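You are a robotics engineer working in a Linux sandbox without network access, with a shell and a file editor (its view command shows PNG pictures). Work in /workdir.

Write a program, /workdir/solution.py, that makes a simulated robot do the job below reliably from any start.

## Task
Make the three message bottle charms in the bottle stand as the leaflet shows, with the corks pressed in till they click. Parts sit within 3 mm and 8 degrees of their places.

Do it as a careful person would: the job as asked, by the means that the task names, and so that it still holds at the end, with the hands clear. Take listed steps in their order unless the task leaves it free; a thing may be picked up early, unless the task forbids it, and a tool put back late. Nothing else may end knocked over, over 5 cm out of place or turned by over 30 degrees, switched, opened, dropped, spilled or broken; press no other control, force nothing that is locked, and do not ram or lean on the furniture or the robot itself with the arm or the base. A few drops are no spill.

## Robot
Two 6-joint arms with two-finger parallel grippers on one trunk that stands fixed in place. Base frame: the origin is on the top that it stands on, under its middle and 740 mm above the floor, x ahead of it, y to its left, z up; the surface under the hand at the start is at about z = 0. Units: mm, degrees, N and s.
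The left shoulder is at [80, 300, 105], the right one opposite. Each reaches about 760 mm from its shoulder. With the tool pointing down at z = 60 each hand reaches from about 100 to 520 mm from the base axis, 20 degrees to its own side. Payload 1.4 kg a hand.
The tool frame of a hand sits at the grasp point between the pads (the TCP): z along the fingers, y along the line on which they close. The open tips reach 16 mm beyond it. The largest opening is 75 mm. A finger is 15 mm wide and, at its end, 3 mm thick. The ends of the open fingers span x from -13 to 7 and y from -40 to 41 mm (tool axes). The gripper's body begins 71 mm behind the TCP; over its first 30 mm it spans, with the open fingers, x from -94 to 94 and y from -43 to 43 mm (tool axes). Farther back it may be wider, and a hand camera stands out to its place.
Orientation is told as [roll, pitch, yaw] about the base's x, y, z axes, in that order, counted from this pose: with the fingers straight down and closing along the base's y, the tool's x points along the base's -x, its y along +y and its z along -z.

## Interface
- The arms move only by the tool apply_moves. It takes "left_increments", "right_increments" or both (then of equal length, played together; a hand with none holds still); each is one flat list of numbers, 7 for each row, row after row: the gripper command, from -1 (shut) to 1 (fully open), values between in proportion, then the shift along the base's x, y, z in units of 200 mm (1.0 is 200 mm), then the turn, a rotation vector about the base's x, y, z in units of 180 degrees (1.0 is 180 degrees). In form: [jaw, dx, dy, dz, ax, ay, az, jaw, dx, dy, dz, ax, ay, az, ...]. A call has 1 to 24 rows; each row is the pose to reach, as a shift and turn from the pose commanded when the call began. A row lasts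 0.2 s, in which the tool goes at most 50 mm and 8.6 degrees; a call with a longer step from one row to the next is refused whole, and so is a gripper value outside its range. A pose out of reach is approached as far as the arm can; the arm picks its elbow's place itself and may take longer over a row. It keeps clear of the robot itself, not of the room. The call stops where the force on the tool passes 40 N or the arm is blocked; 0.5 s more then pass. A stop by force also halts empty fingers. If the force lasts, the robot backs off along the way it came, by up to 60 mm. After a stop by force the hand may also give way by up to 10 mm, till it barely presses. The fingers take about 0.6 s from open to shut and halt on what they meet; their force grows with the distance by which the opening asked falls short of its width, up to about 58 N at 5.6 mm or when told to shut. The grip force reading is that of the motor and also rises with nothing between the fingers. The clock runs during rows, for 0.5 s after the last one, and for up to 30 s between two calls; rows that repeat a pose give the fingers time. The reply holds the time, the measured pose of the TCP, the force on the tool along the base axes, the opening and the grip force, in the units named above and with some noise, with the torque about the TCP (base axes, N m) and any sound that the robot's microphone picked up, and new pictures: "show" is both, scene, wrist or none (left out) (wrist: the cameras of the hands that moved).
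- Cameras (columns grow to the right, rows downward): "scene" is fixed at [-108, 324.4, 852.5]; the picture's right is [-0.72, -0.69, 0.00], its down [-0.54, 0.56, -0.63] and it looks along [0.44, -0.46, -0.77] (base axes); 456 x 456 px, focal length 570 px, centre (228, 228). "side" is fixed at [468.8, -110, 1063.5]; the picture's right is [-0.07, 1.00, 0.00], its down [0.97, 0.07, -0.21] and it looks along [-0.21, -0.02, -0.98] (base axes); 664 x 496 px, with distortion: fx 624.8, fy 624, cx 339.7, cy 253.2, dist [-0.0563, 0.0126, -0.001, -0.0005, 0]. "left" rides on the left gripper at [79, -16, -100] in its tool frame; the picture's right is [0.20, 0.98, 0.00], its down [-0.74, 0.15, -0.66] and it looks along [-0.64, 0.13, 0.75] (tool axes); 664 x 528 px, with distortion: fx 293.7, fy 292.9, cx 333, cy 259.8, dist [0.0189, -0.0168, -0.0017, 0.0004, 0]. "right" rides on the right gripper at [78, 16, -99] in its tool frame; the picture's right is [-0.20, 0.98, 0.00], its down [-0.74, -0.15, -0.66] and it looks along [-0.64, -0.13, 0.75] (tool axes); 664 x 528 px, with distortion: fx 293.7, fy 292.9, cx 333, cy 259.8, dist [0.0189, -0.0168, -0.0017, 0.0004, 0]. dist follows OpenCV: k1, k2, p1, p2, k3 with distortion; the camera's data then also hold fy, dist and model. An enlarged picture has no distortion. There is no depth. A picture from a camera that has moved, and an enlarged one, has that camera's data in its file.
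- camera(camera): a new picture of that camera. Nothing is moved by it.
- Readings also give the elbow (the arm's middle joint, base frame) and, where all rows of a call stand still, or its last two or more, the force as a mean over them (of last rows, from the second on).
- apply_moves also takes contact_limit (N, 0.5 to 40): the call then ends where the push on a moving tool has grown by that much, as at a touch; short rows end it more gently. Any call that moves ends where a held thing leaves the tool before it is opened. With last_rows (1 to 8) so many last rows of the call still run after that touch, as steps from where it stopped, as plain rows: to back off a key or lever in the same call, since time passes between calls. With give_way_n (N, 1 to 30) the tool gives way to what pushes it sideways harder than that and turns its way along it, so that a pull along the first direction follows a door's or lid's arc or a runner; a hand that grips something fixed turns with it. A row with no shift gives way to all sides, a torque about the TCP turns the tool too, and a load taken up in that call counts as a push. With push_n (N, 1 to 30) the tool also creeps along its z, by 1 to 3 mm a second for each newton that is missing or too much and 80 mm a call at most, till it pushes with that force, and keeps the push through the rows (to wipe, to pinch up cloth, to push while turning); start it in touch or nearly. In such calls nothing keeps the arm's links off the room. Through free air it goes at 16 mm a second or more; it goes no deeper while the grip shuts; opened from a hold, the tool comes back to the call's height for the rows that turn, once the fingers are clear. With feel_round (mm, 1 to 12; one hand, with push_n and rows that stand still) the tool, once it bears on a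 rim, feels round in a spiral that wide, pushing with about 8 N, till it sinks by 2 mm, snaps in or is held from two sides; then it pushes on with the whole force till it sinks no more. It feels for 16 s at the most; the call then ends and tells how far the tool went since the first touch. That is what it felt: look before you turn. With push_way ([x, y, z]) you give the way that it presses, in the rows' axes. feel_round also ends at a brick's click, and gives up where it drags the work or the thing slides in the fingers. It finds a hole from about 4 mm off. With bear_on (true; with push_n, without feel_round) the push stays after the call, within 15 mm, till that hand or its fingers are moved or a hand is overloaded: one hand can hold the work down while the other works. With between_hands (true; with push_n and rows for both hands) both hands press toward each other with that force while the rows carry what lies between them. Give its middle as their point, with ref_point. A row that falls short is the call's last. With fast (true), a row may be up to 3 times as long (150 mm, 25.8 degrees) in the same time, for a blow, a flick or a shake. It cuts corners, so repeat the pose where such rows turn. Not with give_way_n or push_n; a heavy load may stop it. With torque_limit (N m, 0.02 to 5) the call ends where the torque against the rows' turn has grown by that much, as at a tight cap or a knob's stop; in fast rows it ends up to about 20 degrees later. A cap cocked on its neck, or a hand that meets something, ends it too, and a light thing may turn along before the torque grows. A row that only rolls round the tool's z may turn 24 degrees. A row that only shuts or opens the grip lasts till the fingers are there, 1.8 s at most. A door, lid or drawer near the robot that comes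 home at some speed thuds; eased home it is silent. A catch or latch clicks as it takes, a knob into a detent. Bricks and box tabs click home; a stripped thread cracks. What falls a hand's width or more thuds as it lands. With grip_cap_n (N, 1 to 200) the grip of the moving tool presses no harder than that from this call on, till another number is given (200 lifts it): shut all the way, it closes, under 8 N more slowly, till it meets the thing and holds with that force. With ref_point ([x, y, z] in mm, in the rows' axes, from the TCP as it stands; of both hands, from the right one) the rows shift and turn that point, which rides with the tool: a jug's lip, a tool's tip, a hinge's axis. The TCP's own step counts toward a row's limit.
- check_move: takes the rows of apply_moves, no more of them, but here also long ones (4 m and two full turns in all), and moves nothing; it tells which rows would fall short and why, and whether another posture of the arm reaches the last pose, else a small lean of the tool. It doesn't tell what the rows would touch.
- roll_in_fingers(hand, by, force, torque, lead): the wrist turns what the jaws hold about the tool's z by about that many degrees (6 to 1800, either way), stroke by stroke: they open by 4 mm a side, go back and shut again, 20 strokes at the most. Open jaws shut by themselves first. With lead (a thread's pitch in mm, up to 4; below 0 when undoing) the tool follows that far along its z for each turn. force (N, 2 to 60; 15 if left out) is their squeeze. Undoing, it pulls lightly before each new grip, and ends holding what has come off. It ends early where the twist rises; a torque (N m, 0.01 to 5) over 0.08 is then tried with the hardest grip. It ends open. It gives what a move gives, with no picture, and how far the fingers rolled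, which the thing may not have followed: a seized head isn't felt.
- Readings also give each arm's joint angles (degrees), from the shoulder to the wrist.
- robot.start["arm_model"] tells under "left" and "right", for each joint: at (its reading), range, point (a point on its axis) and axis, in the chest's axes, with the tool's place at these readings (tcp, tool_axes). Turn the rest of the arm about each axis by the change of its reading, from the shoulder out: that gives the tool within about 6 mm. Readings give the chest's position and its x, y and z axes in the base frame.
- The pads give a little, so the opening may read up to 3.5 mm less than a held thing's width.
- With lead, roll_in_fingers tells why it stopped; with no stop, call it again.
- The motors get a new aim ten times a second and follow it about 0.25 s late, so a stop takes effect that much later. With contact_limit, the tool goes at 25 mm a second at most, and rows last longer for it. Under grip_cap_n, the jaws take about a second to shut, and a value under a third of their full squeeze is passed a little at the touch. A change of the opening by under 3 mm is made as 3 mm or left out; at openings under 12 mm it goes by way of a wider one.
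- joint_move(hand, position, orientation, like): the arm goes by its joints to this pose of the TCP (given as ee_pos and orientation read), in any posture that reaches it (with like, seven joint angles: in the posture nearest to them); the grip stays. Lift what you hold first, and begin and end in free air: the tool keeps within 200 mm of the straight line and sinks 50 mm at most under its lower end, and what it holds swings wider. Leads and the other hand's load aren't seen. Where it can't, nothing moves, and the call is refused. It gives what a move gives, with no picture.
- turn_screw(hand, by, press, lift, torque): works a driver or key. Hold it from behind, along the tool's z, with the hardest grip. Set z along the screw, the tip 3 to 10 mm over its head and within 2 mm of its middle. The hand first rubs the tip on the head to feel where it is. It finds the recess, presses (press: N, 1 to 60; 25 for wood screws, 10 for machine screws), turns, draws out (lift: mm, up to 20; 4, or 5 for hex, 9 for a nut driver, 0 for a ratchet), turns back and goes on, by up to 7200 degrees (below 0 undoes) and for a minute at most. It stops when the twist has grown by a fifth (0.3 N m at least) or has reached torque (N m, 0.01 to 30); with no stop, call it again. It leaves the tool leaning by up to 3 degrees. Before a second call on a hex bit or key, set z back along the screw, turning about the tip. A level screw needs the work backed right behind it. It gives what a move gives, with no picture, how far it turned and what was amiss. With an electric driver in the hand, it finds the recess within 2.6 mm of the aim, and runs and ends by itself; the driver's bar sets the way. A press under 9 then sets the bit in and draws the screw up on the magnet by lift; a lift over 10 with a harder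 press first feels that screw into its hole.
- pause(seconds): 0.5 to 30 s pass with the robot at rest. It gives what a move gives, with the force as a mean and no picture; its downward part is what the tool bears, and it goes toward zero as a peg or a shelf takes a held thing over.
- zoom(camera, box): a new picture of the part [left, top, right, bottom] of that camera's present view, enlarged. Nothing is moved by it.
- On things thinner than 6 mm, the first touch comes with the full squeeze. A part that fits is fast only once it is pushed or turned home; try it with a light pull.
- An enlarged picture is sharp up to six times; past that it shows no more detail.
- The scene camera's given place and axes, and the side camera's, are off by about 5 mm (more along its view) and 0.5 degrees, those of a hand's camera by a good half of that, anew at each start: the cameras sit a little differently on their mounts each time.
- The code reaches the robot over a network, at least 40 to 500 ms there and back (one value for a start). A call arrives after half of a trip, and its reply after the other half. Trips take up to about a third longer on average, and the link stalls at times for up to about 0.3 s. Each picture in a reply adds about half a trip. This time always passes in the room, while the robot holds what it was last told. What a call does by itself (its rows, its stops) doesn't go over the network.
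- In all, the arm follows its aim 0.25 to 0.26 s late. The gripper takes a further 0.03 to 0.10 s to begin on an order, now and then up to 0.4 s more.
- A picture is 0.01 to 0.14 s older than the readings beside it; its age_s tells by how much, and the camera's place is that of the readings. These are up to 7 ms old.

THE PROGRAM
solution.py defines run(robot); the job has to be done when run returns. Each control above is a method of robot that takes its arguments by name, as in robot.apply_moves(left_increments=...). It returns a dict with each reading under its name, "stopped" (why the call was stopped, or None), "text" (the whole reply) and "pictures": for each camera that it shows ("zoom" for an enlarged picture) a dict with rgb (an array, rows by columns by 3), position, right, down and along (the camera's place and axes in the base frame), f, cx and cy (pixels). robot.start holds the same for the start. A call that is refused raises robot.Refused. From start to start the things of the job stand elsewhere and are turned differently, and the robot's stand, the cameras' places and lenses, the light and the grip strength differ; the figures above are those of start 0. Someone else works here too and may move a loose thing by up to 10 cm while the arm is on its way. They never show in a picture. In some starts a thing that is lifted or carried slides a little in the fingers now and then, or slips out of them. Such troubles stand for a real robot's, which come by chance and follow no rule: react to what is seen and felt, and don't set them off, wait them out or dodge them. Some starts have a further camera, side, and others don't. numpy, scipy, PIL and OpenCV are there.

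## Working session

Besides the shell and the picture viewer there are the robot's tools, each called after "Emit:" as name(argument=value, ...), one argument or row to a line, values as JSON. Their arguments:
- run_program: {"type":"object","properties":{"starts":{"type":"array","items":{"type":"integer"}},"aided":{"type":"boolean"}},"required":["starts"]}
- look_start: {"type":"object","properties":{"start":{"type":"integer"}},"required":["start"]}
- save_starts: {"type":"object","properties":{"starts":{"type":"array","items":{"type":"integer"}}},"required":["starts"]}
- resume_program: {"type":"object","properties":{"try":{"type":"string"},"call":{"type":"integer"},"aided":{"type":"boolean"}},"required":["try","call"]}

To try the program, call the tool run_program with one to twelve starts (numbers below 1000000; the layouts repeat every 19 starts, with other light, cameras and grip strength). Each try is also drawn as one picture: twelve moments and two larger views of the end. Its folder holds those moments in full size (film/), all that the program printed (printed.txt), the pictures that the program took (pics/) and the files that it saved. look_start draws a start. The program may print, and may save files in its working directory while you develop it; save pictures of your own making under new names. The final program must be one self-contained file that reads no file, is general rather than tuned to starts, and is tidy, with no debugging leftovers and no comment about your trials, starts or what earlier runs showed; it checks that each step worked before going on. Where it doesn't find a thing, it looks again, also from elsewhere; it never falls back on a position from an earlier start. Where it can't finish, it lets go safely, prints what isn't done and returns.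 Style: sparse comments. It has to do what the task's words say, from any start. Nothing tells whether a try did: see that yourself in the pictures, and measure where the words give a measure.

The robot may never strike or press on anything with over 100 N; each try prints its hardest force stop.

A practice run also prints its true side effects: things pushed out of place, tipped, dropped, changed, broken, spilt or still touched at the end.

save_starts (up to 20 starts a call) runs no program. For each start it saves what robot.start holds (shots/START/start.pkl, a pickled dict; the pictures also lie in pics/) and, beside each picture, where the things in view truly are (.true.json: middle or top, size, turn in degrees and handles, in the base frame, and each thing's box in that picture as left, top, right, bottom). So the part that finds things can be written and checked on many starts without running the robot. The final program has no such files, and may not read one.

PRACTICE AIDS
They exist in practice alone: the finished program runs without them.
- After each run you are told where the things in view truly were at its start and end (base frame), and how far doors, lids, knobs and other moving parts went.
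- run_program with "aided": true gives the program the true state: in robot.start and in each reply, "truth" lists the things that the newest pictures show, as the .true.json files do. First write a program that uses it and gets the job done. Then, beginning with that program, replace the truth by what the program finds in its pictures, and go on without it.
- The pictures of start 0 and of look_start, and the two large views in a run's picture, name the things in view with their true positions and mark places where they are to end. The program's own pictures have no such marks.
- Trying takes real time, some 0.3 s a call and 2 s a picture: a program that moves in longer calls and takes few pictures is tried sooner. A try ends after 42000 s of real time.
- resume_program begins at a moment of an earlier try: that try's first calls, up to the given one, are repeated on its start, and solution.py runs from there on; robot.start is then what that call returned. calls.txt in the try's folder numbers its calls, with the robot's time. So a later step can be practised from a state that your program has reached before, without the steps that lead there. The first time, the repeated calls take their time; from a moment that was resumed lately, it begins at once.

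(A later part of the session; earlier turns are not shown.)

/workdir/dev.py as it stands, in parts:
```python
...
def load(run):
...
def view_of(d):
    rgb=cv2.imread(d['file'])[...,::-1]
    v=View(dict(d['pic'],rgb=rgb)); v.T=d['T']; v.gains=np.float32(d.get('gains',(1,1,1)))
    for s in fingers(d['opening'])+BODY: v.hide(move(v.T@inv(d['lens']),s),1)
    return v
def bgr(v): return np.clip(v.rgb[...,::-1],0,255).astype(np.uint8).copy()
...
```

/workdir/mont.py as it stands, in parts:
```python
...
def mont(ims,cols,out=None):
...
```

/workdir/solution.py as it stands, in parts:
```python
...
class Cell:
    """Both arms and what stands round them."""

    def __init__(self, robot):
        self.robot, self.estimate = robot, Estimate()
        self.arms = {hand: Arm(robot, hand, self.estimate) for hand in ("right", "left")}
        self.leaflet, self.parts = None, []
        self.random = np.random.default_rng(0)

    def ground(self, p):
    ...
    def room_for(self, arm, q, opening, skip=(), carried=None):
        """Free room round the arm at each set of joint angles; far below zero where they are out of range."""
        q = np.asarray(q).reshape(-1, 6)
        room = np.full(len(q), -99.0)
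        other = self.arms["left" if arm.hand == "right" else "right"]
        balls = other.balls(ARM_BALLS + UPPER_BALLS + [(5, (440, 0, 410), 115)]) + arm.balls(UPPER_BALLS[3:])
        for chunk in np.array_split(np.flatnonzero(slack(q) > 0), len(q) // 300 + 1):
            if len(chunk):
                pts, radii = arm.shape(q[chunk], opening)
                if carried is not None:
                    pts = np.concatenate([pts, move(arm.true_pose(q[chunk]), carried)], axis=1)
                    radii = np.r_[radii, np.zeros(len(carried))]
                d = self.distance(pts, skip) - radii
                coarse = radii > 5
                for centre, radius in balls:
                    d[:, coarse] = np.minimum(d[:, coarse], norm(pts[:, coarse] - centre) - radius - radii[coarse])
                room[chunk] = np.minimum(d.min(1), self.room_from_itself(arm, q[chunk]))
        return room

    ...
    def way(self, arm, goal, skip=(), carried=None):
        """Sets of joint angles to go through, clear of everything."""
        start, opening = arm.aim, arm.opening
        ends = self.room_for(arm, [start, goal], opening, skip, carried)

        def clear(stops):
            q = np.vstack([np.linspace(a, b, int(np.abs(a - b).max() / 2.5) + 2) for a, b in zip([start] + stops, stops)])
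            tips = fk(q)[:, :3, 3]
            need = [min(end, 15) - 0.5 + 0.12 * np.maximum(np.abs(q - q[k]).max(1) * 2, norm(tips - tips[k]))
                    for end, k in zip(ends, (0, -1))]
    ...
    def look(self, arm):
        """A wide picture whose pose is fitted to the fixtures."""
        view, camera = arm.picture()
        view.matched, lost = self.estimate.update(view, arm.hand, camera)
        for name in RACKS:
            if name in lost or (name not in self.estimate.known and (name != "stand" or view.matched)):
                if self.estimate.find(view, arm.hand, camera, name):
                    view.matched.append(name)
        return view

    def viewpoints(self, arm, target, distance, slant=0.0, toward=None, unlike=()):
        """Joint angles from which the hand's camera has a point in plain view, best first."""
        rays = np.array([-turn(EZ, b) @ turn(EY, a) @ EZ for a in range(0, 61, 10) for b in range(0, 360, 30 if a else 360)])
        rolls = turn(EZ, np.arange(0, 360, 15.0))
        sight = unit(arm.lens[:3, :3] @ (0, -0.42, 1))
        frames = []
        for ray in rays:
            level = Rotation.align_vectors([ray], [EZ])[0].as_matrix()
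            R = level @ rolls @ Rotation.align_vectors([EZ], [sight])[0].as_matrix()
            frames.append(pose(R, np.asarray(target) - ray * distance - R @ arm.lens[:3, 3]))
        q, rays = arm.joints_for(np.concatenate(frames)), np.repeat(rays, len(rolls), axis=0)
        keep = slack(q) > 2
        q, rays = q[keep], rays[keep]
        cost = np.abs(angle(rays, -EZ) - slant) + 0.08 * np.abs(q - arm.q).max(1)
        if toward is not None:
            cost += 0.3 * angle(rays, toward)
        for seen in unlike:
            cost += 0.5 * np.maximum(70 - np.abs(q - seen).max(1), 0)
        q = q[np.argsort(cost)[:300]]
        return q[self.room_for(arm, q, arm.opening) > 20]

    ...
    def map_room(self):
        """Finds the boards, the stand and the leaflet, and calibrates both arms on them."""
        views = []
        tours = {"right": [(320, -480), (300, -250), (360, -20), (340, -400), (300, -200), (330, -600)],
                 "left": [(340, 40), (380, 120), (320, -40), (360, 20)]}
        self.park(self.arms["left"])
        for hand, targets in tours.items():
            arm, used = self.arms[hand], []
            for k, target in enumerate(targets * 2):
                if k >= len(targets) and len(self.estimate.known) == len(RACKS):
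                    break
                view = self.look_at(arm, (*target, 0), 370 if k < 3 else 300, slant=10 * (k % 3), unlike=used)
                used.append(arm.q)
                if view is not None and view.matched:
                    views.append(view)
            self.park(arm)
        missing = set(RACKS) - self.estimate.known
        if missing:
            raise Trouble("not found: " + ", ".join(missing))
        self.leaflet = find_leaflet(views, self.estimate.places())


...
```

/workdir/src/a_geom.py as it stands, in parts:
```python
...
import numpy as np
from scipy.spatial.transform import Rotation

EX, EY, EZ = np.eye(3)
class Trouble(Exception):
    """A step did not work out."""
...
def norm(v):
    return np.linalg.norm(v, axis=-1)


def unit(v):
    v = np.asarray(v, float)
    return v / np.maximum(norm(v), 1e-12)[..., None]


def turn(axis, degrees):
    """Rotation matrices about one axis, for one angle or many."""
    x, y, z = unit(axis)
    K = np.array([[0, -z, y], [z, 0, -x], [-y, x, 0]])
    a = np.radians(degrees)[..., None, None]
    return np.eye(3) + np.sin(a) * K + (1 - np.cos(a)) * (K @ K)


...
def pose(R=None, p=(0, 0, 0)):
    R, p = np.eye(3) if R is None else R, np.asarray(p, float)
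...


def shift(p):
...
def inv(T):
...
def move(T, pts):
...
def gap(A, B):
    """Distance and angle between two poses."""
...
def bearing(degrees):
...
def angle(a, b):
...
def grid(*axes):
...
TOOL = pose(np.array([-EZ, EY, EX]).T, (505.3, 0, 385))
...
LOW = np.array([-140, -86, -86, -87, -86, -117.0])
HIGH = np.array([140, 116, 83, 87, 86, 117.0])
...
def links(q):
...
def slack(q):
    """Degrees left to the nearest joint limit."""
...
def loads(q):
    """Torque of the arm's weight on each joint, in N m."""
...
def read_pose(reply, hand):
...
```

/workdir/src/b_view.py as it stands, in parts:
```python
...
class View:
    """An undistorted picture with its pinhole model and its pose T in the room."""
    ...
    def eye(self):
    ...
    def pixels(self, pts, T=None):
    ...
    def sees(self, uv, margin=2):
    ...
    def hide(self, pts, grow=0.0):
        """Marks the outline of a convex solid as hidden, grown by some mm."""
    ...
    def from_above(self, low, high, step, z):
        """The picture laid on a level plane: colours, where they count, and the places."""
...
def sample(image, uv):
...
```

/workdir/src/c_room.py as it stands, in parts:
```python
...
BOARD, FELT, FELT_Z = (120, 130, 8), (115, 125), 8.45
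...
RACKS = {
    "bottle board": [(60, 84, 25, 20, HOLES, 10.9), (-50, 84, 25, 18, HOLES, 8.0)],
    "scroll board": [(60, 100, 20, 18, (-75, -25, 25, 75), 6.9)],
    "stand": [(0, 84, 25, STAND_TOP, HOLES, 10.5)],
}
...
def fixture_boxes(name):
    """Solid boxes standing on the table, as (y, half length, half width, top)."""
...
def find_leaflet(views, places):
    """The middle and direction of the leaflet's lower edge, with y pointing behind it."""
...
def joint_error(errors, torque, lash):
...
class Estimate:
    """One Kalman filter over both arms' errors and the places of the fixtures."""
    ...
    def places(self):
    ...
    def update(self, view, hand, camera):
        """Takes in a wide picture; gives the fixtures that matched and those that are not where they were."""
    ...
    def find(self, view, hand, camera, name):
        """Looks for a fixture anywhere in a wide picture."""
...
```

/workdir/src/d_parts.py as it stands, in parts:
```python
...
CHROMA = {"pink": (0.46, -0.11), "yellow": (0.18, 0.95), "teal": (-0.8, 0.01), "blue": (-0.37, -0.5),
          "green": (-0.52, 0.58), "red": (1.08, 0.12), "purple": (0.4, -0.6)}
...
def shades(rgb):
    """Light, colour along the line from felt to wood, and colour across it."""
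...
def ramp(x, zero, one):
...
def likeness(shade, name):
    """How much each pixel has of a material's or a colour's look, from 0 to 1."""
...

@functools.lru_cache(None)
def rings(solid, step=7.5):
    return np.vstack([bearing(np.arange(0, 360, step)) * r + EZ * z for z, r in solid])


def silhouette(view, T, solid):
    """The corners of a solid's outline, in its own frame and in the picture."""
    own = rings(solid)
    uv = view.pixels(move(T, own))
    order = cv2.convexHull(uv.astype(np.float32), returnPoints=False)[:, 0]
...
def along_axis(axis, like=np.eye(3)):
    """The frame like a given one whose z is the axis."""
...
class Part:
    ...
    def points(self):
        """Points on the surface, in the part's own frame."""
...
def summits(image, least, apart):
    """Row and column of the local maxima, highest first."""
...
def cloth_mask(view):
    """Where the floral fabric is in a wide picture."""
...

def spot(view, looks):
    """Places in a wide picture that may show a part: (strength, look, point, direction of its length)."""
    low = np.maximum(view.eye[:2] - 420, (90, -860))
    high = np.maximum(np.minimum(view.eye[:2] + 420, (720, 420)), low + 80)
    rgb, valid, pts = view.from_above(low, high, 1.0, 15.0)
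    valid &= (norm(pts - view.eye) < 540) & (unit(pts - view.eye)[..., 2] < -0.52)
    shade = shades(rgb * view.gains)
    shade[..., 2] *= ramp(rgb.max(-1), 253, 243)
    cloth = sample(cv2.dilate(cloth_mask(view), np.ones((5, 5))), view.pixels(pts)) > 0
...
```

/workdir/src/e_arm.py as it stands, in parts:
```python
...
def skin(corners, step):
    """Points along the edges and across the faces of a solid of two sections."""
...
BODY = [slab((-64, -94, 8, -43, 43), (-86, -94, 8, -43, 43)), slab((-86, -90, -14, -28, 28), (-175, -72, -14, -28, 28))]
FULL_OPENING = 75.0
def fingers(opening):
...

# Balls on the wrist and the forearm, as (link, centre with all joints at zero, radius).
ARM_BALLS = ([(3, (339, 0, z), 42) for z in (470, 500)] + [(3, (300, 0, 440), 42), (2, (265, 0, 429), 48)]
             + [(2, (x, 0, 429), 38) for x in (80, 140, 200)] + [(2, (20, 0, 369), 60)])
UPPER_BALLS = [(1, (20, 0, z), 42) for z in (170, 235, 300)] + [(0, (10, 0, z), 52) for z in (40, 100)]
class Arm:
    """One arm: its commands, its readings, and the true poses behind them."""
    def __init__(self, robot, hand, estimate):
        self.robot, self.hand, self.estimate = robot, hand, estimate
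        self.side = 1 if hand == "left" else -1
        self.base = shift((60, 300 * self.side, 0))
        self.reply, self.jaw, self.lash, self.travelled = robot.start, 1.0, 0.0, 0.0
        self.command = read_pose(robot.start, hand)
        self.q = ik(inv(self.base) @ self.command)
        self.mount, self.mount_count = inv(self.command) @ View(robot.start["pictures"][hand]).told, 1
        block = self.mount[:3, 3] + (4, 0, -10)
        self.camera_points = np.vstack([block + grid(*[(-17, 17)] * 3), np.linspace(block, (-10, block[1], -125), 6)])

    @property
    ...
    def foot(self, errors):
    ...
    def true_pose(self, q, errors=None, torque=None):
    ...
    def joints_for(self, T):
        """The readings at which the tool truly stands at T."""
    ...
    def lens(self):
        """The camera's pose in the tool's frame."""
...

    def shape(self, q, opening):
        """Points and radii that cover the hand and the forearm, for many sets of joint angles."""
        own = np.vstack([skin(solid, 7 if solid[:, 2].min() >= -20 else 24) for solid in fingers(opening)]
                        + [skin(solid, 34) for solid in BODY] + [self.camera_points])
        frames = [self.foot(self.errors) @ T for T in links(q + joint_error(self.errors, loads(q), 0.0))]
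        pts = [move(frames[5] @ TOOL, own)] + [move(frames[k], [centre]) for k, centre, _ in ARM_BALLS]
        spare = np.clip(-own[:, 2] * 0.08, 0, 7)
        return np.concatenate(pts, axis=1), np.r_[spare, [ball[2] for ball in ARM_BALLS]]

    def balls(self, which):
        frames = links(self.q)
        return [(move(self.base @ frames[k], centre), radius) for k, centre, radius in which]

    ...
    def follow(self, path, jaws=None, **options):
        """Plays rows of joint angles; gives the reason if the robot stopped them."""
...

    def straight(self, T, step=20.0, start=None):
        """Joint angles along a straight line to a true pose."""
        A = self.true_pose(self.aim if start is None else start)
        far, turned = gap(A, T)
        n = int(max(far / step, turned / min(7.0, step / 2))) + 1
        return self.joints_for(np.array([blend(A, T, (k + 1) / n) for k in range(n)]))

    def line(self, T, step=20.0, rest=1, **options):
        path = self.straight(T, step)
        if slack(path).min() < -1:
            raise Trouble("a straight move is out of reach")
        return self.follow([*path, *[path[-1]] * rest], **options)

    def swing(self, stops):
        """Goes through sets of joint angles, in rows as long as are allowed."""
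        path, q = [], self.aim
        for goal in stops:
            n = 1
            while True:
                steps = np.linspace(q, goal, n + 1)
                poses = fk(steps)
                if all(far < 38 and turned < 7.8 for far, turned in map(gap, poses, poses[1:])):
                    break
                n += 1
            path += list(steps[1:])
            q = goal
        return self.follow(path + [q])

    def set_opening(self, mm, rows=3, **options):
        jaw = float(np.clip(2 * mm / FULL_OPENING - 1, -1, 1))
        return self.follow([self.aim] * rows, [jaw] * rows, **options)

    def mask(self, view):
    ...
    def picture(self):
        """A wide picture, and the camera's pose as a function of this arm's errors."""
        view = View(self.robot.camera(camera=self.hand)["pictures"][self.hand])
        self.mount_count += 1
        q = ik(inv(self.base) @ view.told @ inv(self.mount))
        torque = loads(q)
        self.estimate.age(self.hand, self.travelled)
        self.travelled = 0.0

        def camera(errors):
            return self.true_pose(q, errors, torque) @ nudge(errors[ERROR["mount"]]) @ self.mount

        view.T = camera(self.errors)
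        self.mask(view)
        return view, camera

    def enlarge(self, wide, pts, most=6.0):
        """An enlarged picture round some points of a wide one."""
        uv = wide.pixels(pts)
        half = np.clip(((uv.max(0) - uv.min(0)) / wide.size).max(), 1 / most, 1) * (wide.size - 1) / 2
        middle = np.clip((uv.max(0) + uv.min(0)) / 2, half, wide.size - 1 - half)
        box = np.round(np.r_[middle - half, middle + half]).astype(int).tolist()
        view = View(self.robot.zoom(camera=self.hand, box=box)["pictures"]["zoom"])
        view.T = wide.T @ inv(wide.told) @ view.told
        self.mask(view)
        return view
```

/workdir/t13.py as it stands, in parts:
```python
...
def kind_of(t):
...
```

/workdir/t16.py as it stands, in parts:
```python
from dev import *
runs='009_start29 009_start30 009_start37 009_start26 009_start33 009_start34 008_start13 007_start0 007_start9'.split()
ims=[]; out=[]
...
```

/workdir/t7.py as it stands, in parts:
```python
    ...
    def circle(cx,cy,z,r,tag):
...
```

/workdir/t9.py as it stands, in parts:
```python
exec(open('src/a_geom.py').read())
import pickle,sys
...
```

View /workdir/start0/pics/000_side.png

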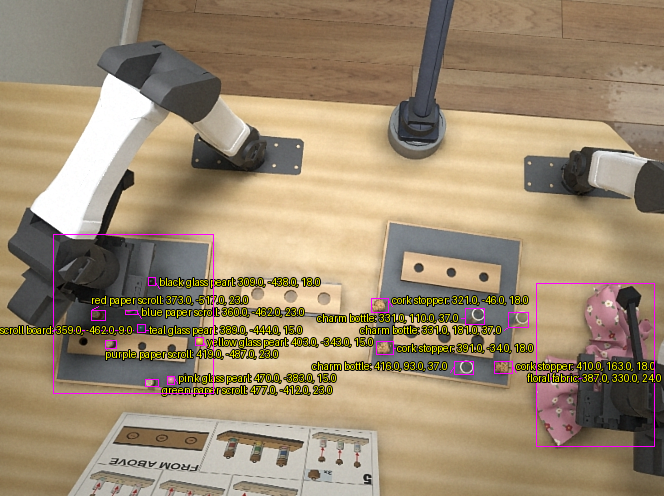

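```bash
cd /workdir; mkdir -p bak; cp -r src bak/src_$(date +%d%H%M); python3 - <<'E'
import re
def sub(f,a,b,n=1):
    s=open(f).read(); assert s.count(a)>=1,(f,a); open(f,'w').write(s.replace(a,b,n))
e='src/e_arm.py'
sub(e,'''        self.camera_points = np.vstack([block + grid(*[(-17, 17)] * 3), np.linspace(block, (-10, block[1], -125), 6)])
''','''        ball = 20 * unit(grid(*[(-1, 0, 1)] * 3))
        self.camera_points = np.vstack([block + ball, np.linspace(block, (-10, block[1], -125), 6)])
        self.gains, self.tints = np.ones(3, np.float32), []
        self.held, self.grasp = None, np.eye(4)
''')
sub(e,'''        self.mount, self.mount_count = inv(self.command) @ View(robot.start["pictures"][hand]).told, 1
''','''        self.mount = inv(self.command) @ View(robot.start["pictures"][hand]).told
''')
sub(e,'''        self.mount_count += 1
''','')
s=open(e).read()
a=s.index('    def shape(self'); b=s.index('    def balls(')
s=s[:a]+'''    def shape(self, q, opening, fine=True):
        """Points and radii that cover the hand and the forearm, for many sets of joint angles."""
        own = np.vstack([hand_points(round(opening), fine), self.camera_points])
        frames = [self.foot(self.errors) @ T for T in links(q + joint_error(self.errors, loads(q), 0.0))]
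        pts = [move(frames[5] @ TOOL, own)] + [move(frames[k], [centre]) for k, centre, _ in ARM_BALLS]
        spare = np.clip((10 - own[:, 2]) * 0.035, 0, 3)
        return np.concatenate(pts, axis=1), np.r_[spare, [ball[2] for ball in ARM_BALLS]]

'''+s[b:]
s=s.replace('''# Balls on the wrist''','''@functools.lru_cache(None)
def hand_points(opening, fine):
    if not fine:
        return np.unique(np.vstack(fingers(opening) + BODY), axis=0)
    return np.unique(np.vstack([skin(solid, 5 if solid[:, 2].min() >= -20 else 14) for solid in fingers(opening)]
                               + [skin(solid, 20) for solid in BODY]).round(1), axis=0)


# Balls on the wrist''')
a=s.index('    def line(self'); b=s.index('    def swing(')
s=s[:a]+'''    def line(self, T, step=15.0, **options):
        """A straight move that allows for how far the joints trail their command."""
        path = self.straight(T, step)
        if slack(path).min() < -1:
            raise Trouble("a straight move is out of reach")
        path = path + self.aim - self.q
        return self.follow([*path, path[-1]], **options)

    def settle(self, T, step=15.0, within=0.35):
        """Goes straight to a pose in free air, and corrects what is left."""
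        for _ in range(3):
            stopped = self.line(T, step)
            if stopped:
                raise Trouble(f"the {self.hand} arm was stopped: {stopped}")
            if norm(move(self.tool, EZ * 15) - move(T, EZ * 15)) < within:
                return

'''+s[b:]
s=s.replace('''    def straight(self, T, step=20.0, start=None):
        """Joint angles along a straight line to a true pose."""
        A = self.true_pose(self.aim if start is None else start)
''','''    def straight(self, T, step):
        """Joint angles along a straight line to a true pose."""
        A = self.tool
''')
s=s.replace('''        return self.follow(path + [q])
''','''        stopped = self.follow(path + [q])
        if stopped:
            raise Trouble(f"the {self.hand} arm was stopped: {stopped}")
        far, turned = gap(self.command, read_pose(self.reply, self.hand))
        if far > 3 or turned > 1.5:
            self.command = read_pose(self.reply, self.hand)
''')
s=s.replace('''    def set_opening(self, mm, rows=3, **options):
        jaw = float(np.clip(2 * mm / FULL_OPENING - 1, -1, 1))
        return self.follow([self.aim] * rows, [jaw] * rows, **options)
''','''    def set_opening(self, mm, rows=2, **options):
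        jaw = float(np.clip(2 * mm / FULL_OPENING - 1, -1, 1))
        self.follow([self.aim] * rows, [jaw] * rows, **options)

    def balance(self, view):
        """Sets the camera's colours so that the boards' felt is neutral."""
        for name in set(view.matched) - {"stand"}:
            own = grid(np.arange(-100, 101, 10), [-110, -90, 0, 10, 110], [FELT_Z])
            uv = view.pixels(move(self.estimate.place(name), own))
            felt = sample(view.rgb, uv)[view.sees(uv)] + 1
            self.tints += list(felt[:, 1:2] / felt)
        if self.tints:
            view.gains = self.gains = np.median(self.tints, axis=0).astype(np.float32)
''')
s=s.replace('''        view.T = wide.T @ inv(wide.told) @ view.told
''','''        view.T, view.gains = wide.T @ inv(wide.told) @ view.told, self.gains
''')
open(e,'w').write(s)
E
cat > src/f_cell.py <<'E'


# ---------------------------------------------------------------- finding ways

RINGS = grid([-75, -25, 25, 75], [-50], [FELT_Z + 7])
PARKED = np.array([0, -25, -5, 75, 0, 0.0])


def outside(d):
    """Distance from a box, given the distances from its pairs of faces."""
    return norm(np.maximum(d, 0)) + np.minimum(d.max(-1), 0)


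def box_distance(own, y, a, b, top):
    return outside(np.stack([np.abs(own[..., 0]) - a, np.abs(own[..., 1] - y) - b, own[..., 2] - top], axis=-1))


class Cell:
    """Both arms and what stands round them."""

    def __init__(self, robot):
        self.robot, self.estimate = robot, Estimate()
        self.arms = {hand: Arm(robot, hand, self.estimate) for hand in ("right", "left")}
        self.leaflet, self.parts, self.cloth = None, [], Cloth()
        self.random = np.random.default_rng(0)

    def other(self, arm):
        return self.arms["left" if arm.hand == "right" else "right"]

    def ground(self, pts):
        """Height of the table, board or rack under some points."""
        z = np.zeros(np.shape(pts)[:-1])
        for name, place in self.estimate.places().items():
            x, y, _ = np.moveaxis(move(inv(place), pts), -1, 0)
            for middle, a, b, top in fixture_boxes(name) + [(0, *FELT, FELT_Z)] * (name != "stand"):
                z = np.maximum(z, top * ((np.abs(x) < a) & (np.abs(y - middle) < b)))
        return z

    def behind_leaflet(self, pts):
        x, y, z = np.moveaxis(move(inv(self.leaflet), pts), -1, 0)
        return -outside(np.stack([np.abs(x) - 214, 0.45 * z - 0.89 * y - 1, z - 270], axis=-1))

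    def distance(self, pts, skip=(), cloth=12.0):
        """Distance from points to the nearest thing on the table; the fabric may be entered by some mm."""
        shape, pts = pts.shape[:-1], pts.reshape(-1, 3)
        d = np.minimum(pts[:, 2], norm(pts[:, :2] - (10, 0)) - 65)
        if self.leaflet is None:
            return np.minimum(np.minimum(d, pts[:, 2] - 80), 0.9 * (400 - pts[:, 0]) + 0.45 * pts[:, 2]).reshape(shape)
        d = np.minimum(d, -self.behind_leaflet(pts))
        low = pts[:, 2] < 115
        near, e = pts[low], d[low]
        e = np.minimum(e, self.cloth.distance(near) + cloth)
        for name, place in self.estimate.places().items():
            own = move(inv(place), near)
            close = (own[:, 2] < 65) & (np.abs(own[:, :2]).max(1) < 175)
            gaps = [box_distance(own[close], *box) for box in fixture_boxes(name)]
            if name == "scroll board":
                gaps += [norm(own[close] - ring) - 10 for ring in RINGS]
            e[close] = np.minimum(e[close], np.min(gaps, axis=0))
        for part in self.parts:
            if part not in skip:
                close = np.flatnonzero(np.abs(near[:, 1] - part.place[1]) < part.reach + 45)
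                close = close[np.abs(near[close] - part.place).max(1) < part.reach + 45]
                if len(close):
                    e[close] = np.minimum(e[close], part.distance(near[close]))
        d[low] = e
        return d.reshape(shape)

    def room_for(self, arm, q, opening, skip=(), fine=True, **options):
        """Free room round the arm at each set of joint angles; far below zero where they are out of range."""
        q = np.asarray(q).reshape(-1, 6)
        room = np.full(len(q), -99.0)
        balls = self.other(arm).balls(ARM_BALLS + UPPER_BALLS + [(5, (440, 0, 410), 115)]) + arm.balls(UPPER_BALLS[3:])
        for chunk in np.array_split(np.flatnonzero(slack(q) > 0), len(q) // 200 + 1):
            if len(chunk):
                pts, radii = arm.shape(q[chunk], opening, fine)
                d = (self.distance(pts, skip, **options) - radii).min(1)
                pts, radii = arm.shape(q[chunk], opening, False)
                for centre, radius in balls:
                    d = np.minimum(d, (norm(pts - centre) - radii).min(1) - radius - 5)
                room[chunk] = np.minimum(d, self.room_from_itself(arm, q[chunk]))
        return room

    @staticmethod
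    def room_from_itself(arm, q):
        frames = links(q)
        hand = move(frames[5] @ TOOL, np.vstack([arm.camera_points[:27], BODY[0], [(0, 0, 16)]]))
        own = [(k, centre, radius) for k, centre, radius in ARM_BALLS + UPPER_BALLS if k in (1, 2)]
        return np.min([norm(hand - move(frames[k], [centre])).min(1) - radius - 6 for k, centre, radius in own], axis=0)

    def way(self, arm, goal):
        """Sets of joint angles to go through, clear of everything."""
        start, skip = arm.aim, [arm.held]

        def room(q):
            free = self.room_for(arm, q, arm.opening, skip)
            if arm.held is not None:
                free = np.minimum(free, self.distance(move(arm.true_pose(q) @ arm.grasp, arm.held.points()), skip).min(1))
            return free

        ends = room(np.array([start, goal]))

        def clear(stops):
            q = np.vstack([np.linspace(a, b, int(np.abs(a - b).max() / 2.0) + 2) for a, b in zip([start] + stops, stops)])
            tips = arm.true_pose(q)[:, :3, 3]
            need = [min(end, 15) - 0.5 + 0.12 * np.maximum(np.abs(q - q[k]).max(1) * 2, norm(tips - tips[k]))
                    for end, k in zip(ends, (0, -1))]
            lowest = np.minimum(*[min(tips[k, 2], 95) - 8 + 0.6 * norm(tips - tips[k]) for k in (0, -1)])
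            return (tips[:, 2] > np.minimum(lowest, 100)).all() and (room(q) >= np.minimum(np.minimum(*need), 22)).all()

        def raised(q, by):
            T = arm.true_pose(q)
            for inward in (0, 0.5, 1.0):
                back = unit((arm.base[:3, 3] - T[:3, 3]) * (1, 1, 0)) * by * inward
                up = np.clip(arm.joints_for(shift(EZ * by + back) @ T), LOW + 1, HIGH - 1)
                if np.isfinite(up).all():
                    return up
            return q

        tries = [[goal]] + [[raised(start, a), raised(goal, b), goal] for a, b in ((30, 30), (70, 70), (0, 110), (110, 0), (120, 120))]
        for k in range(60):
            if k < len(tries):
                stops = tries[k]
            else:
                middle = np.clip((start + goal) / 2 + self.random.normal((0, -15, -10, 0, 0, 0), 18), LOW + 1, HIGH - 1)
                stops = [raised(start, self.random.uniform(10, 90)), middle, raised(goal, self.random.uniform(10, 90)), goal]
            if clear(stops):
                return stops
        return None

    def travel(self, arm, goal):
        stops = self.way(arm, goal) if slack(goal) > 0 else None
        if stops is None:
            raise Trouble(f"no free way for the {arm.hand} arm")
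        arm.swing(stops)

    def park(self, arm):
        if np.abs(arm.q - PARKED).max() > 3:
            self.travel(arm, PARKED)

    def look(self, arm):
        """A wide picture whose pose is fitted to the fixtures."""
        view, camera = arm.picture()
        if arm.held is not None:
            view.hide(move(arm.tool @ arm.grasp, arm.held.points()), 3.0)
        view.matched, lost = self.estimate.update(view, arm.hand, camera)
        for name in RACKS:
            if name in lost or (name not in self.estimate.known and (name != "stand" or view.matched)):
                if self.estimate.find(view, arm.hand, camera, name):
                    view.matched.append(name)
        arm.balance(view)
        return view

    def viewpoints(self, arm, target, distance, slant=0.0, unlike=(), across=None):
        """Joint angles from which the hand's camera has a point in plain view, best first."""
        rays = np.array([-turn(EZ, b) @ turn(EY, a) @ EZ for a in range(0, 61, 10) for b in range(0, 360, 30 if a else 360)])
        rolls = turn(EZ, np.arange(0, 360, 15.0))
        sight = unit(arm.lens[:3, :3] @ (0, -0.42, 1))
        frames, costs = [], []
        for ray in rays:
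            R = along_axis(ray) @ rolls @ along_axis(sight).T
            frames.append(pose(R, np.asarray(target) - ray * distance - R @ arm.lens[:3, 3]))
            cost = abs(angle(ray, -EZ) - slant) + (0 if across is None else max(40 - angle(ray, across), 0))
            if self.leaflet is not None:
                line = target - ray * np.arange(16, distance, 5.0)[:, None]
                own = [part for part in self.parts if part.distance(np.asarray(target)) < 3]
                cost += 4 * np.clip(9 - self.distance(line, own, cloth=6.0).min(), 0, 15)
            costs.append(cost)
        q = arm.joints_for(np.concatenate(frames))
        cost = np.repeat(costs, len(rolls)) + 0.08 * np.abs(q - arm.q).max(1)
        for seen in unlike:
            cost += 0.5 * np.maximum(70 - np.abs(q - seen).max(1), 0)
        q, cost = q[slack(q) > 2], cost[slack(q) > 2]
        q = q[np.argsort(cost)[:300]]
        return q[self.room_for(arm, q, arm.opening, fine=False) > 25]

    def look_at(self, arm, target, distance, **options):
        self.park(self.other(arm))
        for q in self.viewpoints(arm, target, distance, **options)[:4]:
            stops = self.way(arm, q)
            if stops is not None:
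                arm.swing(stops)
                return self.look(arm)
        return None

    def map_room(self):
        """Finds the boards, the stand and the leaflet, and calibrates both arms on them."""
        views = []
        tours = {"right": [(320, -480), (300, -250), (360, -20), (340, -400), (300, -200), (330, -600)],
                 "left": [(340, 40), (380, 120), (320, -40), (360, 20)]}
        for hand, targets in tours.items():
            arm, used = self.arms[hand], []
            for k, target in enumerate(targets * 2):
                if k >= len(targets) and len(self.estimate.known) == len(RACKS):
                    break
                view = self.look_at(arm, np.array([*target, 0.0]), 370 if k < 3 else 300, slant=10 * (k % 3), unlike=used)
                used.append(arm.q)
                if view is not None and view.matched:
                    views.append(view)
        missing = set(RACKS) - self.estimate.known
        if missing:
            raise Trouble("not found: " + ", ".join(missing))
        self.leaflet = find_leaflet(views, self.estimate.places())
        for view in views:
            self.cloth.carve(view)
E
python3 - <<'E'
import json
print(open('/workdir/t13.py').read()[:1500])
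E
```

```text
from dev import *
def kind_of(t):
    n=t['name'].split(); k={'bottle':'bottle','stopper':'cork'}.get(n[-1],n[-1]); return k,(n[0] if k in('pearl','scroll') else None)
def axes(kind):
    if kind=='pearl': return [EZ]
    out=[EZ,-EZ]
    for el,st in((0,10 if kind!='bottle' else 6),(25,20),(-25,20),(55,30),(-55,30)):
        out+=[bearing(y)*math.cos(math.radians(el))+EZ*math.sin(math.radians(el)) for y in np.arange(0,360,st)]
    return out
if __name__=='__main__':
  ims=[]
  for run in sys.argv[3:]:
    for d in load(run):
        if d['tag']==sys.argv[1]:
            k,c=kind_of(d['thing'])
            if k not in sys.argv[2] or c=='black': continue
            v=view_of(d); p=move(d['G'],d['thing']['centre']); part=Part(k,c,shift(p)); t=time.time()
            best=[]; poses=[pose(along_axis(a),p) for a in axes(k)]
            sc,pl=part.slide(v,poses,6); kept=[]
            for i in np.argsort(-sc):
                if len(kept)<5 and all(angle(poses[i][:3,2],poses[j][:3,2])>30 for j in kept): kept.append(i)
            for i in kept:
                sh,T2,P=part.fit(v,pose(poses[i][:3,:3],pl[i]),spread(2,6)); br=part.brass_agreement(v,T2) if k=='cork' else 0; best.append((sh+sc[i]+.2*br,sc[i],sh,br,T2))
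            _,s,sh,br,T=max(best,key=lambda b:b[0]); col=part.colouring(v,T)
            ims.append(label(draw(v,part,T,196),f"{s:.2f} {sh:.2f} c{col[0]:.2f} m{col[1]:.3f}",f"t{angle(T[:3,2],EZ):.0f}/{d['thing']['tilt']} z{T[2,3]:.1f}/{p[2]:.0f} b{br:.1f}"))
  print(time
```

```bash
cd /workdir; python3 - <<'E'
def sub(f,a,b,n=1):
    s=open(f).read(); assert s.count(a)>=1,(f,a); open(f,'w').write(s.replace(a,b,n))
sub('src/a_geom.py','from scipy.spatial','from scipy import ndimage\nfrom scipy.spatial')
s=open('src/d_parts.py').read()
a=s.index('def spot(view')
s=s[:a]+'''class Cloth:
    """The space that the fabric may fill: what no picture has shown to be free of it."""
    LOW, STEP, SIZE = np.array([100.0, -750.0, 3.0]), 6.0, (100, 210, 13)

    def __init__(self):
        self.cells = self.LOW + self.STEP * grid(*map(np.arange, self.SIZE))
        self.pro, self.con, self.field = np.zeros(len(self.cells)), np.zeros(len(self.cells)), None

    def carve(self, view):
        uv = view.pixels(self.cells)
        k = np.flatnonzero(view.sees(uv) & (unit(self.cells - view.eye)[:, 2] < -0.45))
        j, i = np.round(uv[k]).astype(int).T
        inside = cv2.dilate(cloth_mask(view), np.ones((3, 3)))[i, j]
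        self.pro[k] += inside
        self.con[k] += 1 - inside
        self.field = None

    def distance(self, pts):
        if self.field is None:
            filled = np.cumprod((self.pro > 4 * self.con).reshape(self.SIZE), axis=2) > 0
            self.field = np.full(self.SIZE, 99.0)
            if filled.any():
                self.field = self.STEP * (ndimage.distance_transform_edt(~filled) - ndimage.distance_transform_edt(filled))
                self.field -= np.sign(self.field) * self.STEP / 2
        at = (pts - self.LOW) / self.STEP
        above = np.maximum(at[:, 2] - self.SIZE[2] + 1, 0) * self.STEP
        return ndimage.map_coordinates(self.field, at.T, order=1, mode="nearest") + above


def bars(own, across):
    """For each pixel of a picture from above, how well a bottle's length fits there, and its direction."""
    span = np.arange(-36, 37.0)
    around, yaws, scores = np.dstack([*np.meshgrid(span, span), np.zeros((73, 73))]), np.arange(0, 180, 7.5), []

    def mean(image, where):
        return cv2.filter2D(image, -1, (where / where.sum()).astype(np.float32))

    for yaw in yaws:
        x, y, _ = np.moveaxis(around @ turn(EZ, yaw), -1, 0)
        bar = (np.abs(x) < 25) & (np.abs(y) < 7)
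        tinted = mean(own, bar) - mean(own, (np.abs(x) < 36) & (np.abs(y) < 15) & ((np.abs(x) > 28) | (np.abs(y) > 10)))
        thirds = [(np.abs(x - at) < 8) for at in (-17, 0, 17)]
        ridges = [np.minimum(*[mean(across, part & (np.abs(y - side) < 1.5)) for side in (-11.5, 11.5)])
                  - mean(across, part & (np.abs(y) < 6.5)) for part in thirds]
        scores.append(np.maximum(tinted, 6 * np.clip(ridges, -0.03, 0.08).mean(0)))
    return np.max(scores, axis=0), yaws[np.argmax(scores, axis=0)]


def spot(view, looks):
    """Places in a wide picture that may show a part: (strength, look, point, direction of its length)."""
    low = np.maximum(view.eye[:2] - 1.3 * view.eye[2], (90, -860))
    high = np.maximum(np.minimum(view.eye[:2] + 1.3 * view.eye[2], (720, 420)), low + 80)
    rgb, valid, pts = view.from_above(low, high, 1.0, 15.0)
    valid &= (norm(pts - view.eye) < 540) & (unit(pts - view.eye)[..., 2] < -0.52)
    shade = shades(rgb * view.gains)
    shade[..., 2] *= ramp(rgb.max(-1), 253, 243)
    cloth = sample(cv2.dilate(cloth_mask(view), np.ones((5, 5))), view.pixels(pts)) > 0
    found = []
    for look in looks:
        own = (likeness(shade, look) * (valid & ~cloth)).astype(np.float32)
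        if look == "bottle":
            best, yaws = bars(own, np.ascontiguousarray(shade[..., 2]))
            found += [(best[i, j], look, pts[i, j], bearing(yaws[i, j])) for i, j in summits(best * valid, 0.3, 17)]
        else:
            blob = cv2.GaussianBlur(own, (0, 0), 3.5) - 0.5 * cv2.GaussianBlur(own, (0, 0), 12)
            found += [(blob[i, j], look, pts[i, j], None) for i, j in summits(blob, 0.45 if look == "cork" else 0.22, 17)]
    if "bottle" in looks:
        rgb, valid, pts = view.from_above(low, high, 1.0, 62.0)
        light = np.log(rgb[..., 2] + 4)

        def at(offset):
            return cv2.warpAffine(light, np.c_[np.eye(2), -offset[:2]], light.shape[::-1], borderMode=cv2.BORDER_REPLICATE)

        ring = sum(np.clip(at(9.3 * d) - np.maximum(at(6.3 * d), at(12.3 * d)), -0.1, 0.2) for d in bearing(np.arange(0, 360, 22.5))) / 3.2
        ring *= valid & (norm(pts - view.eye) < 500) & (unit(pts - view.eye)[..., 2] < -0.6)
        found += [(ring[i, j] + 0.2, "bottle", pts[i, j], EZ) for i, j in summits(ring, 0.35, 17)]
    return sorted(found, key=lambda item: -item[0])
'''
open('src/d_parts.py','w').write(s)
E
cat > t15.py <<'E'
from t13 import *
runs='009_start29 009_start30 009_start37 009_start26 009_start33 009_start34'.split()
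ims=[]
for run in runs:
    V=load(run); things=V[-1]['things']; G=V[-1]['G']; hits={}; false=[]
    for d in V:
        if d['tag']=='survey':
            v=view_of(d)
            t0=time.time(); F=spot(v,['bottle','cork',*CHROMA]); t0=time.time()-t0; im=bgr(v)
            for s,look,p,dr in F:
                x,y,z=move(inv(d['leaflet']),p)
                if abs(x)<214 and .89*y>.45*z+6: continue
                hit=None
                for t in things:
                    k,c=kind_of(t)
                    if (c or k)==look:
                        q=move(G,t['centre'])+(EZ*29 if dr is EZ else 0)
                        e=norm(np.cross(unit(p-v.eye),q-v.eye))
                        if e<20: hit=t; hits.setdefault((look,t['centre'][0]),[]).append(f"{s:.2f}{'r' if dr is EZ else ''}")
                if not hit:
                    false.append(f"{look}{'r' if dr is EZ else ''} {s:.2f}"); u=tuple(v.pixels(p[None])[0].astype(int).tolist()); cv2.circle(im,u,12,(0,0,255),2); cv2.putText(im,look,u,0,.6,(255,0,0),2)
            ims.append(cv2.resize(im,None,fx=.5,fy=.5,interpolation=cv2.INTER_AREA))
    print(run,round(t0,1),'\n  ','; '.join(f"{(c or k)} {t['centre'][0]:.0f}: {' '.join(hits.get((c or k,t['centre'][0]),['MISS']))}" for t in things for k,c in [kind_of(t)] if (c or k) in ['bottle','cork',*CHROMA]),'\n   false',', '.join(false))
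mont(ims,6,'v/a.png')
E
python3 t15.py; nproc
```

```text
009_start29 3.1 
   purple 367: 0.58 0.66; bottle 454: 0.62 0.53 0.49 0.51 0.48 0.45 0.54 0.49 0.49; pink 399: 0.81 0.81; blue 316: 0.25 0.34; bottle 471: 0.62 0.53 0.49 0.51 0.48 0.45 0.65; yellow 316: 0.73 0.74; green 447: 0.67 0.75; bottle 321: 0.62 1.20r 1.20r 1.18r; teal 268: 0.70 0.67; red 309: 0.55 0.64; cork 465: 0.78 0.78 0.77; cork 419: 0.77 0.76 0.74; cork 263: 0.71 0.72 
   false cork 0.48, cork 0.48, bottle 0.44, bottle 0.35, bottle 0.35, bottle 0.33, bottle 0.33, red 0.33, bottle 0.33, cork 0.51, cork 0.48, red 0.37, cork 0.56, cork 0.53, pink 0.28, red 0.24, cork 0.69, cork 0.69, bottle 0.48, bottle 0.48, bottle 0.48, bottle 0.48, bottle 0.48, bottle 0.48, bottle 0.48, bottle 0.48, bottle 0.48, bottle 0.48, bottle 0.48, bottle 0.48, bottle 0.48, bottle 0.48, bottle 0.48, bottle 0.48, bottle 0.48, bottle 0.48, bottle 0.48, bottle 0.48
009_start30 3.0 
   purple 367: 0.56 0.65; yellow 305: 0.74 0.74; bottle 296: 1.17r 0.69 1.20r; pink 444: 0.70 0.72; blue 410: 0.60 0.72; bottle 306: 0.59 1.20r 1.20r; green 450: 0.67; bottle 383: 1.20r 1.20r 1.20r; teal 338: 0.72 0.75; red 383: 0.62 0.67 0.74; cork 368: 0.72 0.59 0.76 0.66 0.75; cork 458: 0.80 0.79 0.77 0.76; cork 255: 0.71 0.72 
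   false cork 0.48, cork 0.46, bottle 0.40, bottle 0.39, bottle 0.33, bottle 0.33, red 0.32, cork 0.51, bottle 0.44, bottle 0.44, red 0.36, bottle 0.36, bottle 0.34, bottle 0.34, cork 0.66, cork 0.67, cork 0.65, cork 0.56, cork 0.54, bottle 0.48, bottle 0.48, bottle 0.48, bottle 0.48, bottle 0.48, bottle 0.48, bottle 0.48, bottle 0.48, bottle 0.48, bottle 0.48, bottle 0.48, bottle 0.48, cork 0.47, bottle 0.48, bottle 0.48, bottle 0.48, bottle 0.48, bottle 0.48, bottle 0.48, bottle 0.48, bottle 0.48, bottle 0.48, bottle 0.48, bottle 0.48, bottle 0.48
009_start37 3.7 
   purple 317: 0.56 0.65; bottle 335: 0.55 0.55 0.61; pink 202: 0.77; blue 393: 0.51 0.50 0.63; bottle 382: 0.57 0.49; yellow 255: 0.76; green 375: 0.61 0.72; bottle 274: 1.15r 1.20r 1.12r; teal 238: 0.65; red 319: 0.71 0.76; cork 235: 0.68 0.55; cork 205: 0.73 0.65; cork 359: 0.76 0.76 0.75 
   false cork 0.48, red 0.36, cork 0.48, cork 0.62, cork 0.54, cork 0.48, cork 0.48, bottle 0.48, bottle 0.48, bottle 0.48, bottle 0.48, bottle 0.48, bottle 0.48, bottle 0.48, bottle 0.48, bottle 0.48, bottle 0.48, bottle 0.48, bottler 0.57, bottle 0.48, bottle 0.48, bottle 0.48, bottle 0.48, bottle 0.48, bottle 0.48, bottle 0.48, bottle 0.48, bottle 0.48, bottle 0.48, bottle 0.48
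009_start26 2.9 
   purple 419: 0.59 0.62; bottle 382: 1.12r 0.55 0.98r 1.20r; pink 448: 0.78 0.78; blue 447: 0.62 0.69; bottle 348: 1.20r 1.20r; yellow 355: 0.75 0.76; green 351: 0.55 0.48; bottle 405: 0.50 0.90r 1.20r; teal 450: 0.42 0.66 0.69; red 302: 0.59 0.74; cork 472: 0.77 0.66 0.65 0.79 0.77; cork 468: 0.70 0.69 0.75 0.77; cork 482: 0.75 0.77 0.79 
   false bottle 0.38, bottle 0.35, bottle 0.34, bottle 0.34, bottle 0.33, bottle 0.33, bottle 0.33, bottle 0.32, red 0.31, bottle 0.30, cork 0.46, bottle 0.38, red 0.35, yellow 0.22, cork 0.61, cork 0.60, cork 0.68, cork 0.66, cork 0.65, cork 0.64, cork 0.52, cork 0.51, bottle 0.48, bottle 0.48, bottle 0.48, bottle 0.48, bottle 0.48, bottle 0.48, bottle 0.48, bottle 0.48, bottle 0.48, bottle 0.48, bottle 0.48, bottle 0.48, cork 0.46, cork 0.50, bottle 0.48, bottle 0.48, bottle 0.48, bottle 0.48, bottle 0.48, bottle 0.48, bottle 0.48, bottle 0.48, bottle 0.48, bottle 0.48, bottle 0.48, bottle 0.48
009_start33 3.0 
   purple 317: 0.53 0.62; bottle 417: 0.61 0.60 0.65; pink 192: 0.73; blue 289: 0.51 0.65; bottle 374: 0.58 0.54 0.84r 0.58 0.79r 0.57 0.62; yellow 347: 0.75 0.77; green 351: 0.66; bottle 349: MISS; teal 257: 0.73 0.73; red 379: 0.70 0.73; cork 340: 0.77 0.76 0.76 0.81; cork 459: 0.69 0.74; cork 238: 0.61 0.78 0.72 
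   false cork 0.47, bottle 0.35, bottle 0.34, bottle 0.33, bottle 0.33, red 0.30, cork 0.56, cork 0.56, cork 0.55, cork 0.53, cork 0.52, pink 0.31, cork 0.72, cork 0.63, bottle 0.48, bottle 0.48, bottle 0.48, bottle 0.48, bottle 0.48, bottle 0.48, bottle 0.48, bottle 0.48, bottle 0.48, bottle 0.48, bottle 0.48, bottle 0.48, bottle 0.48, bottle 0.48, bottle 0.48, bottle 0.48, bottle 0.48, bottle 0.48, bottle 0.48, bottle 0.48
009_start34 3.0 
   purple 417: 0.53 0.62; bottle 329: 1.20r 1.20r; pink 398: 0.71 0.63; blue 394: 0.74 0.75; bottle 339: 1.20r 1.20r 1.20r 1.20r; yellow 372: 0.73 0.70; green 370: 0.56 0.50; bottle 518: 0.54 0.51 0.54; teal 454: 0.74 0.75; red 329: 0.51 0.32; cork 483: 0.72 0.76; cork 496: 0.77 0.79 0.78 0.78; cork 345: 0.63 0.80 
   false cork 0.52, cork 0.48, cork 0.48, cork 0.47, bottle 0.36, bottle 0.34, red 0.34, bottle 0.34, bottle 0.34, bottle 0.34, bottle 0.33, bottle 0.33, cork 0.51, red 0.31, cork 0.65, cork 0.64, cork 0.63, cork 0.58, cork 0.55, bottle 0.48, bottle 0.48, bottle 0.48, bottle 0.48, bottle 0.48, bottle 0.48, bottle 0.48, bottle 0.48, bottle 0.48, bottle 0.48, bottle 0.48, cork 0.48, bottle 0.48, bottle 0.48, bottle 0.48, bottle 0.48, bottle 0.48, bottle 0.48, bottle 0.48, bottle 0.48, bottle 0.48, bottle 0.48, bottle 0.48
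2
```

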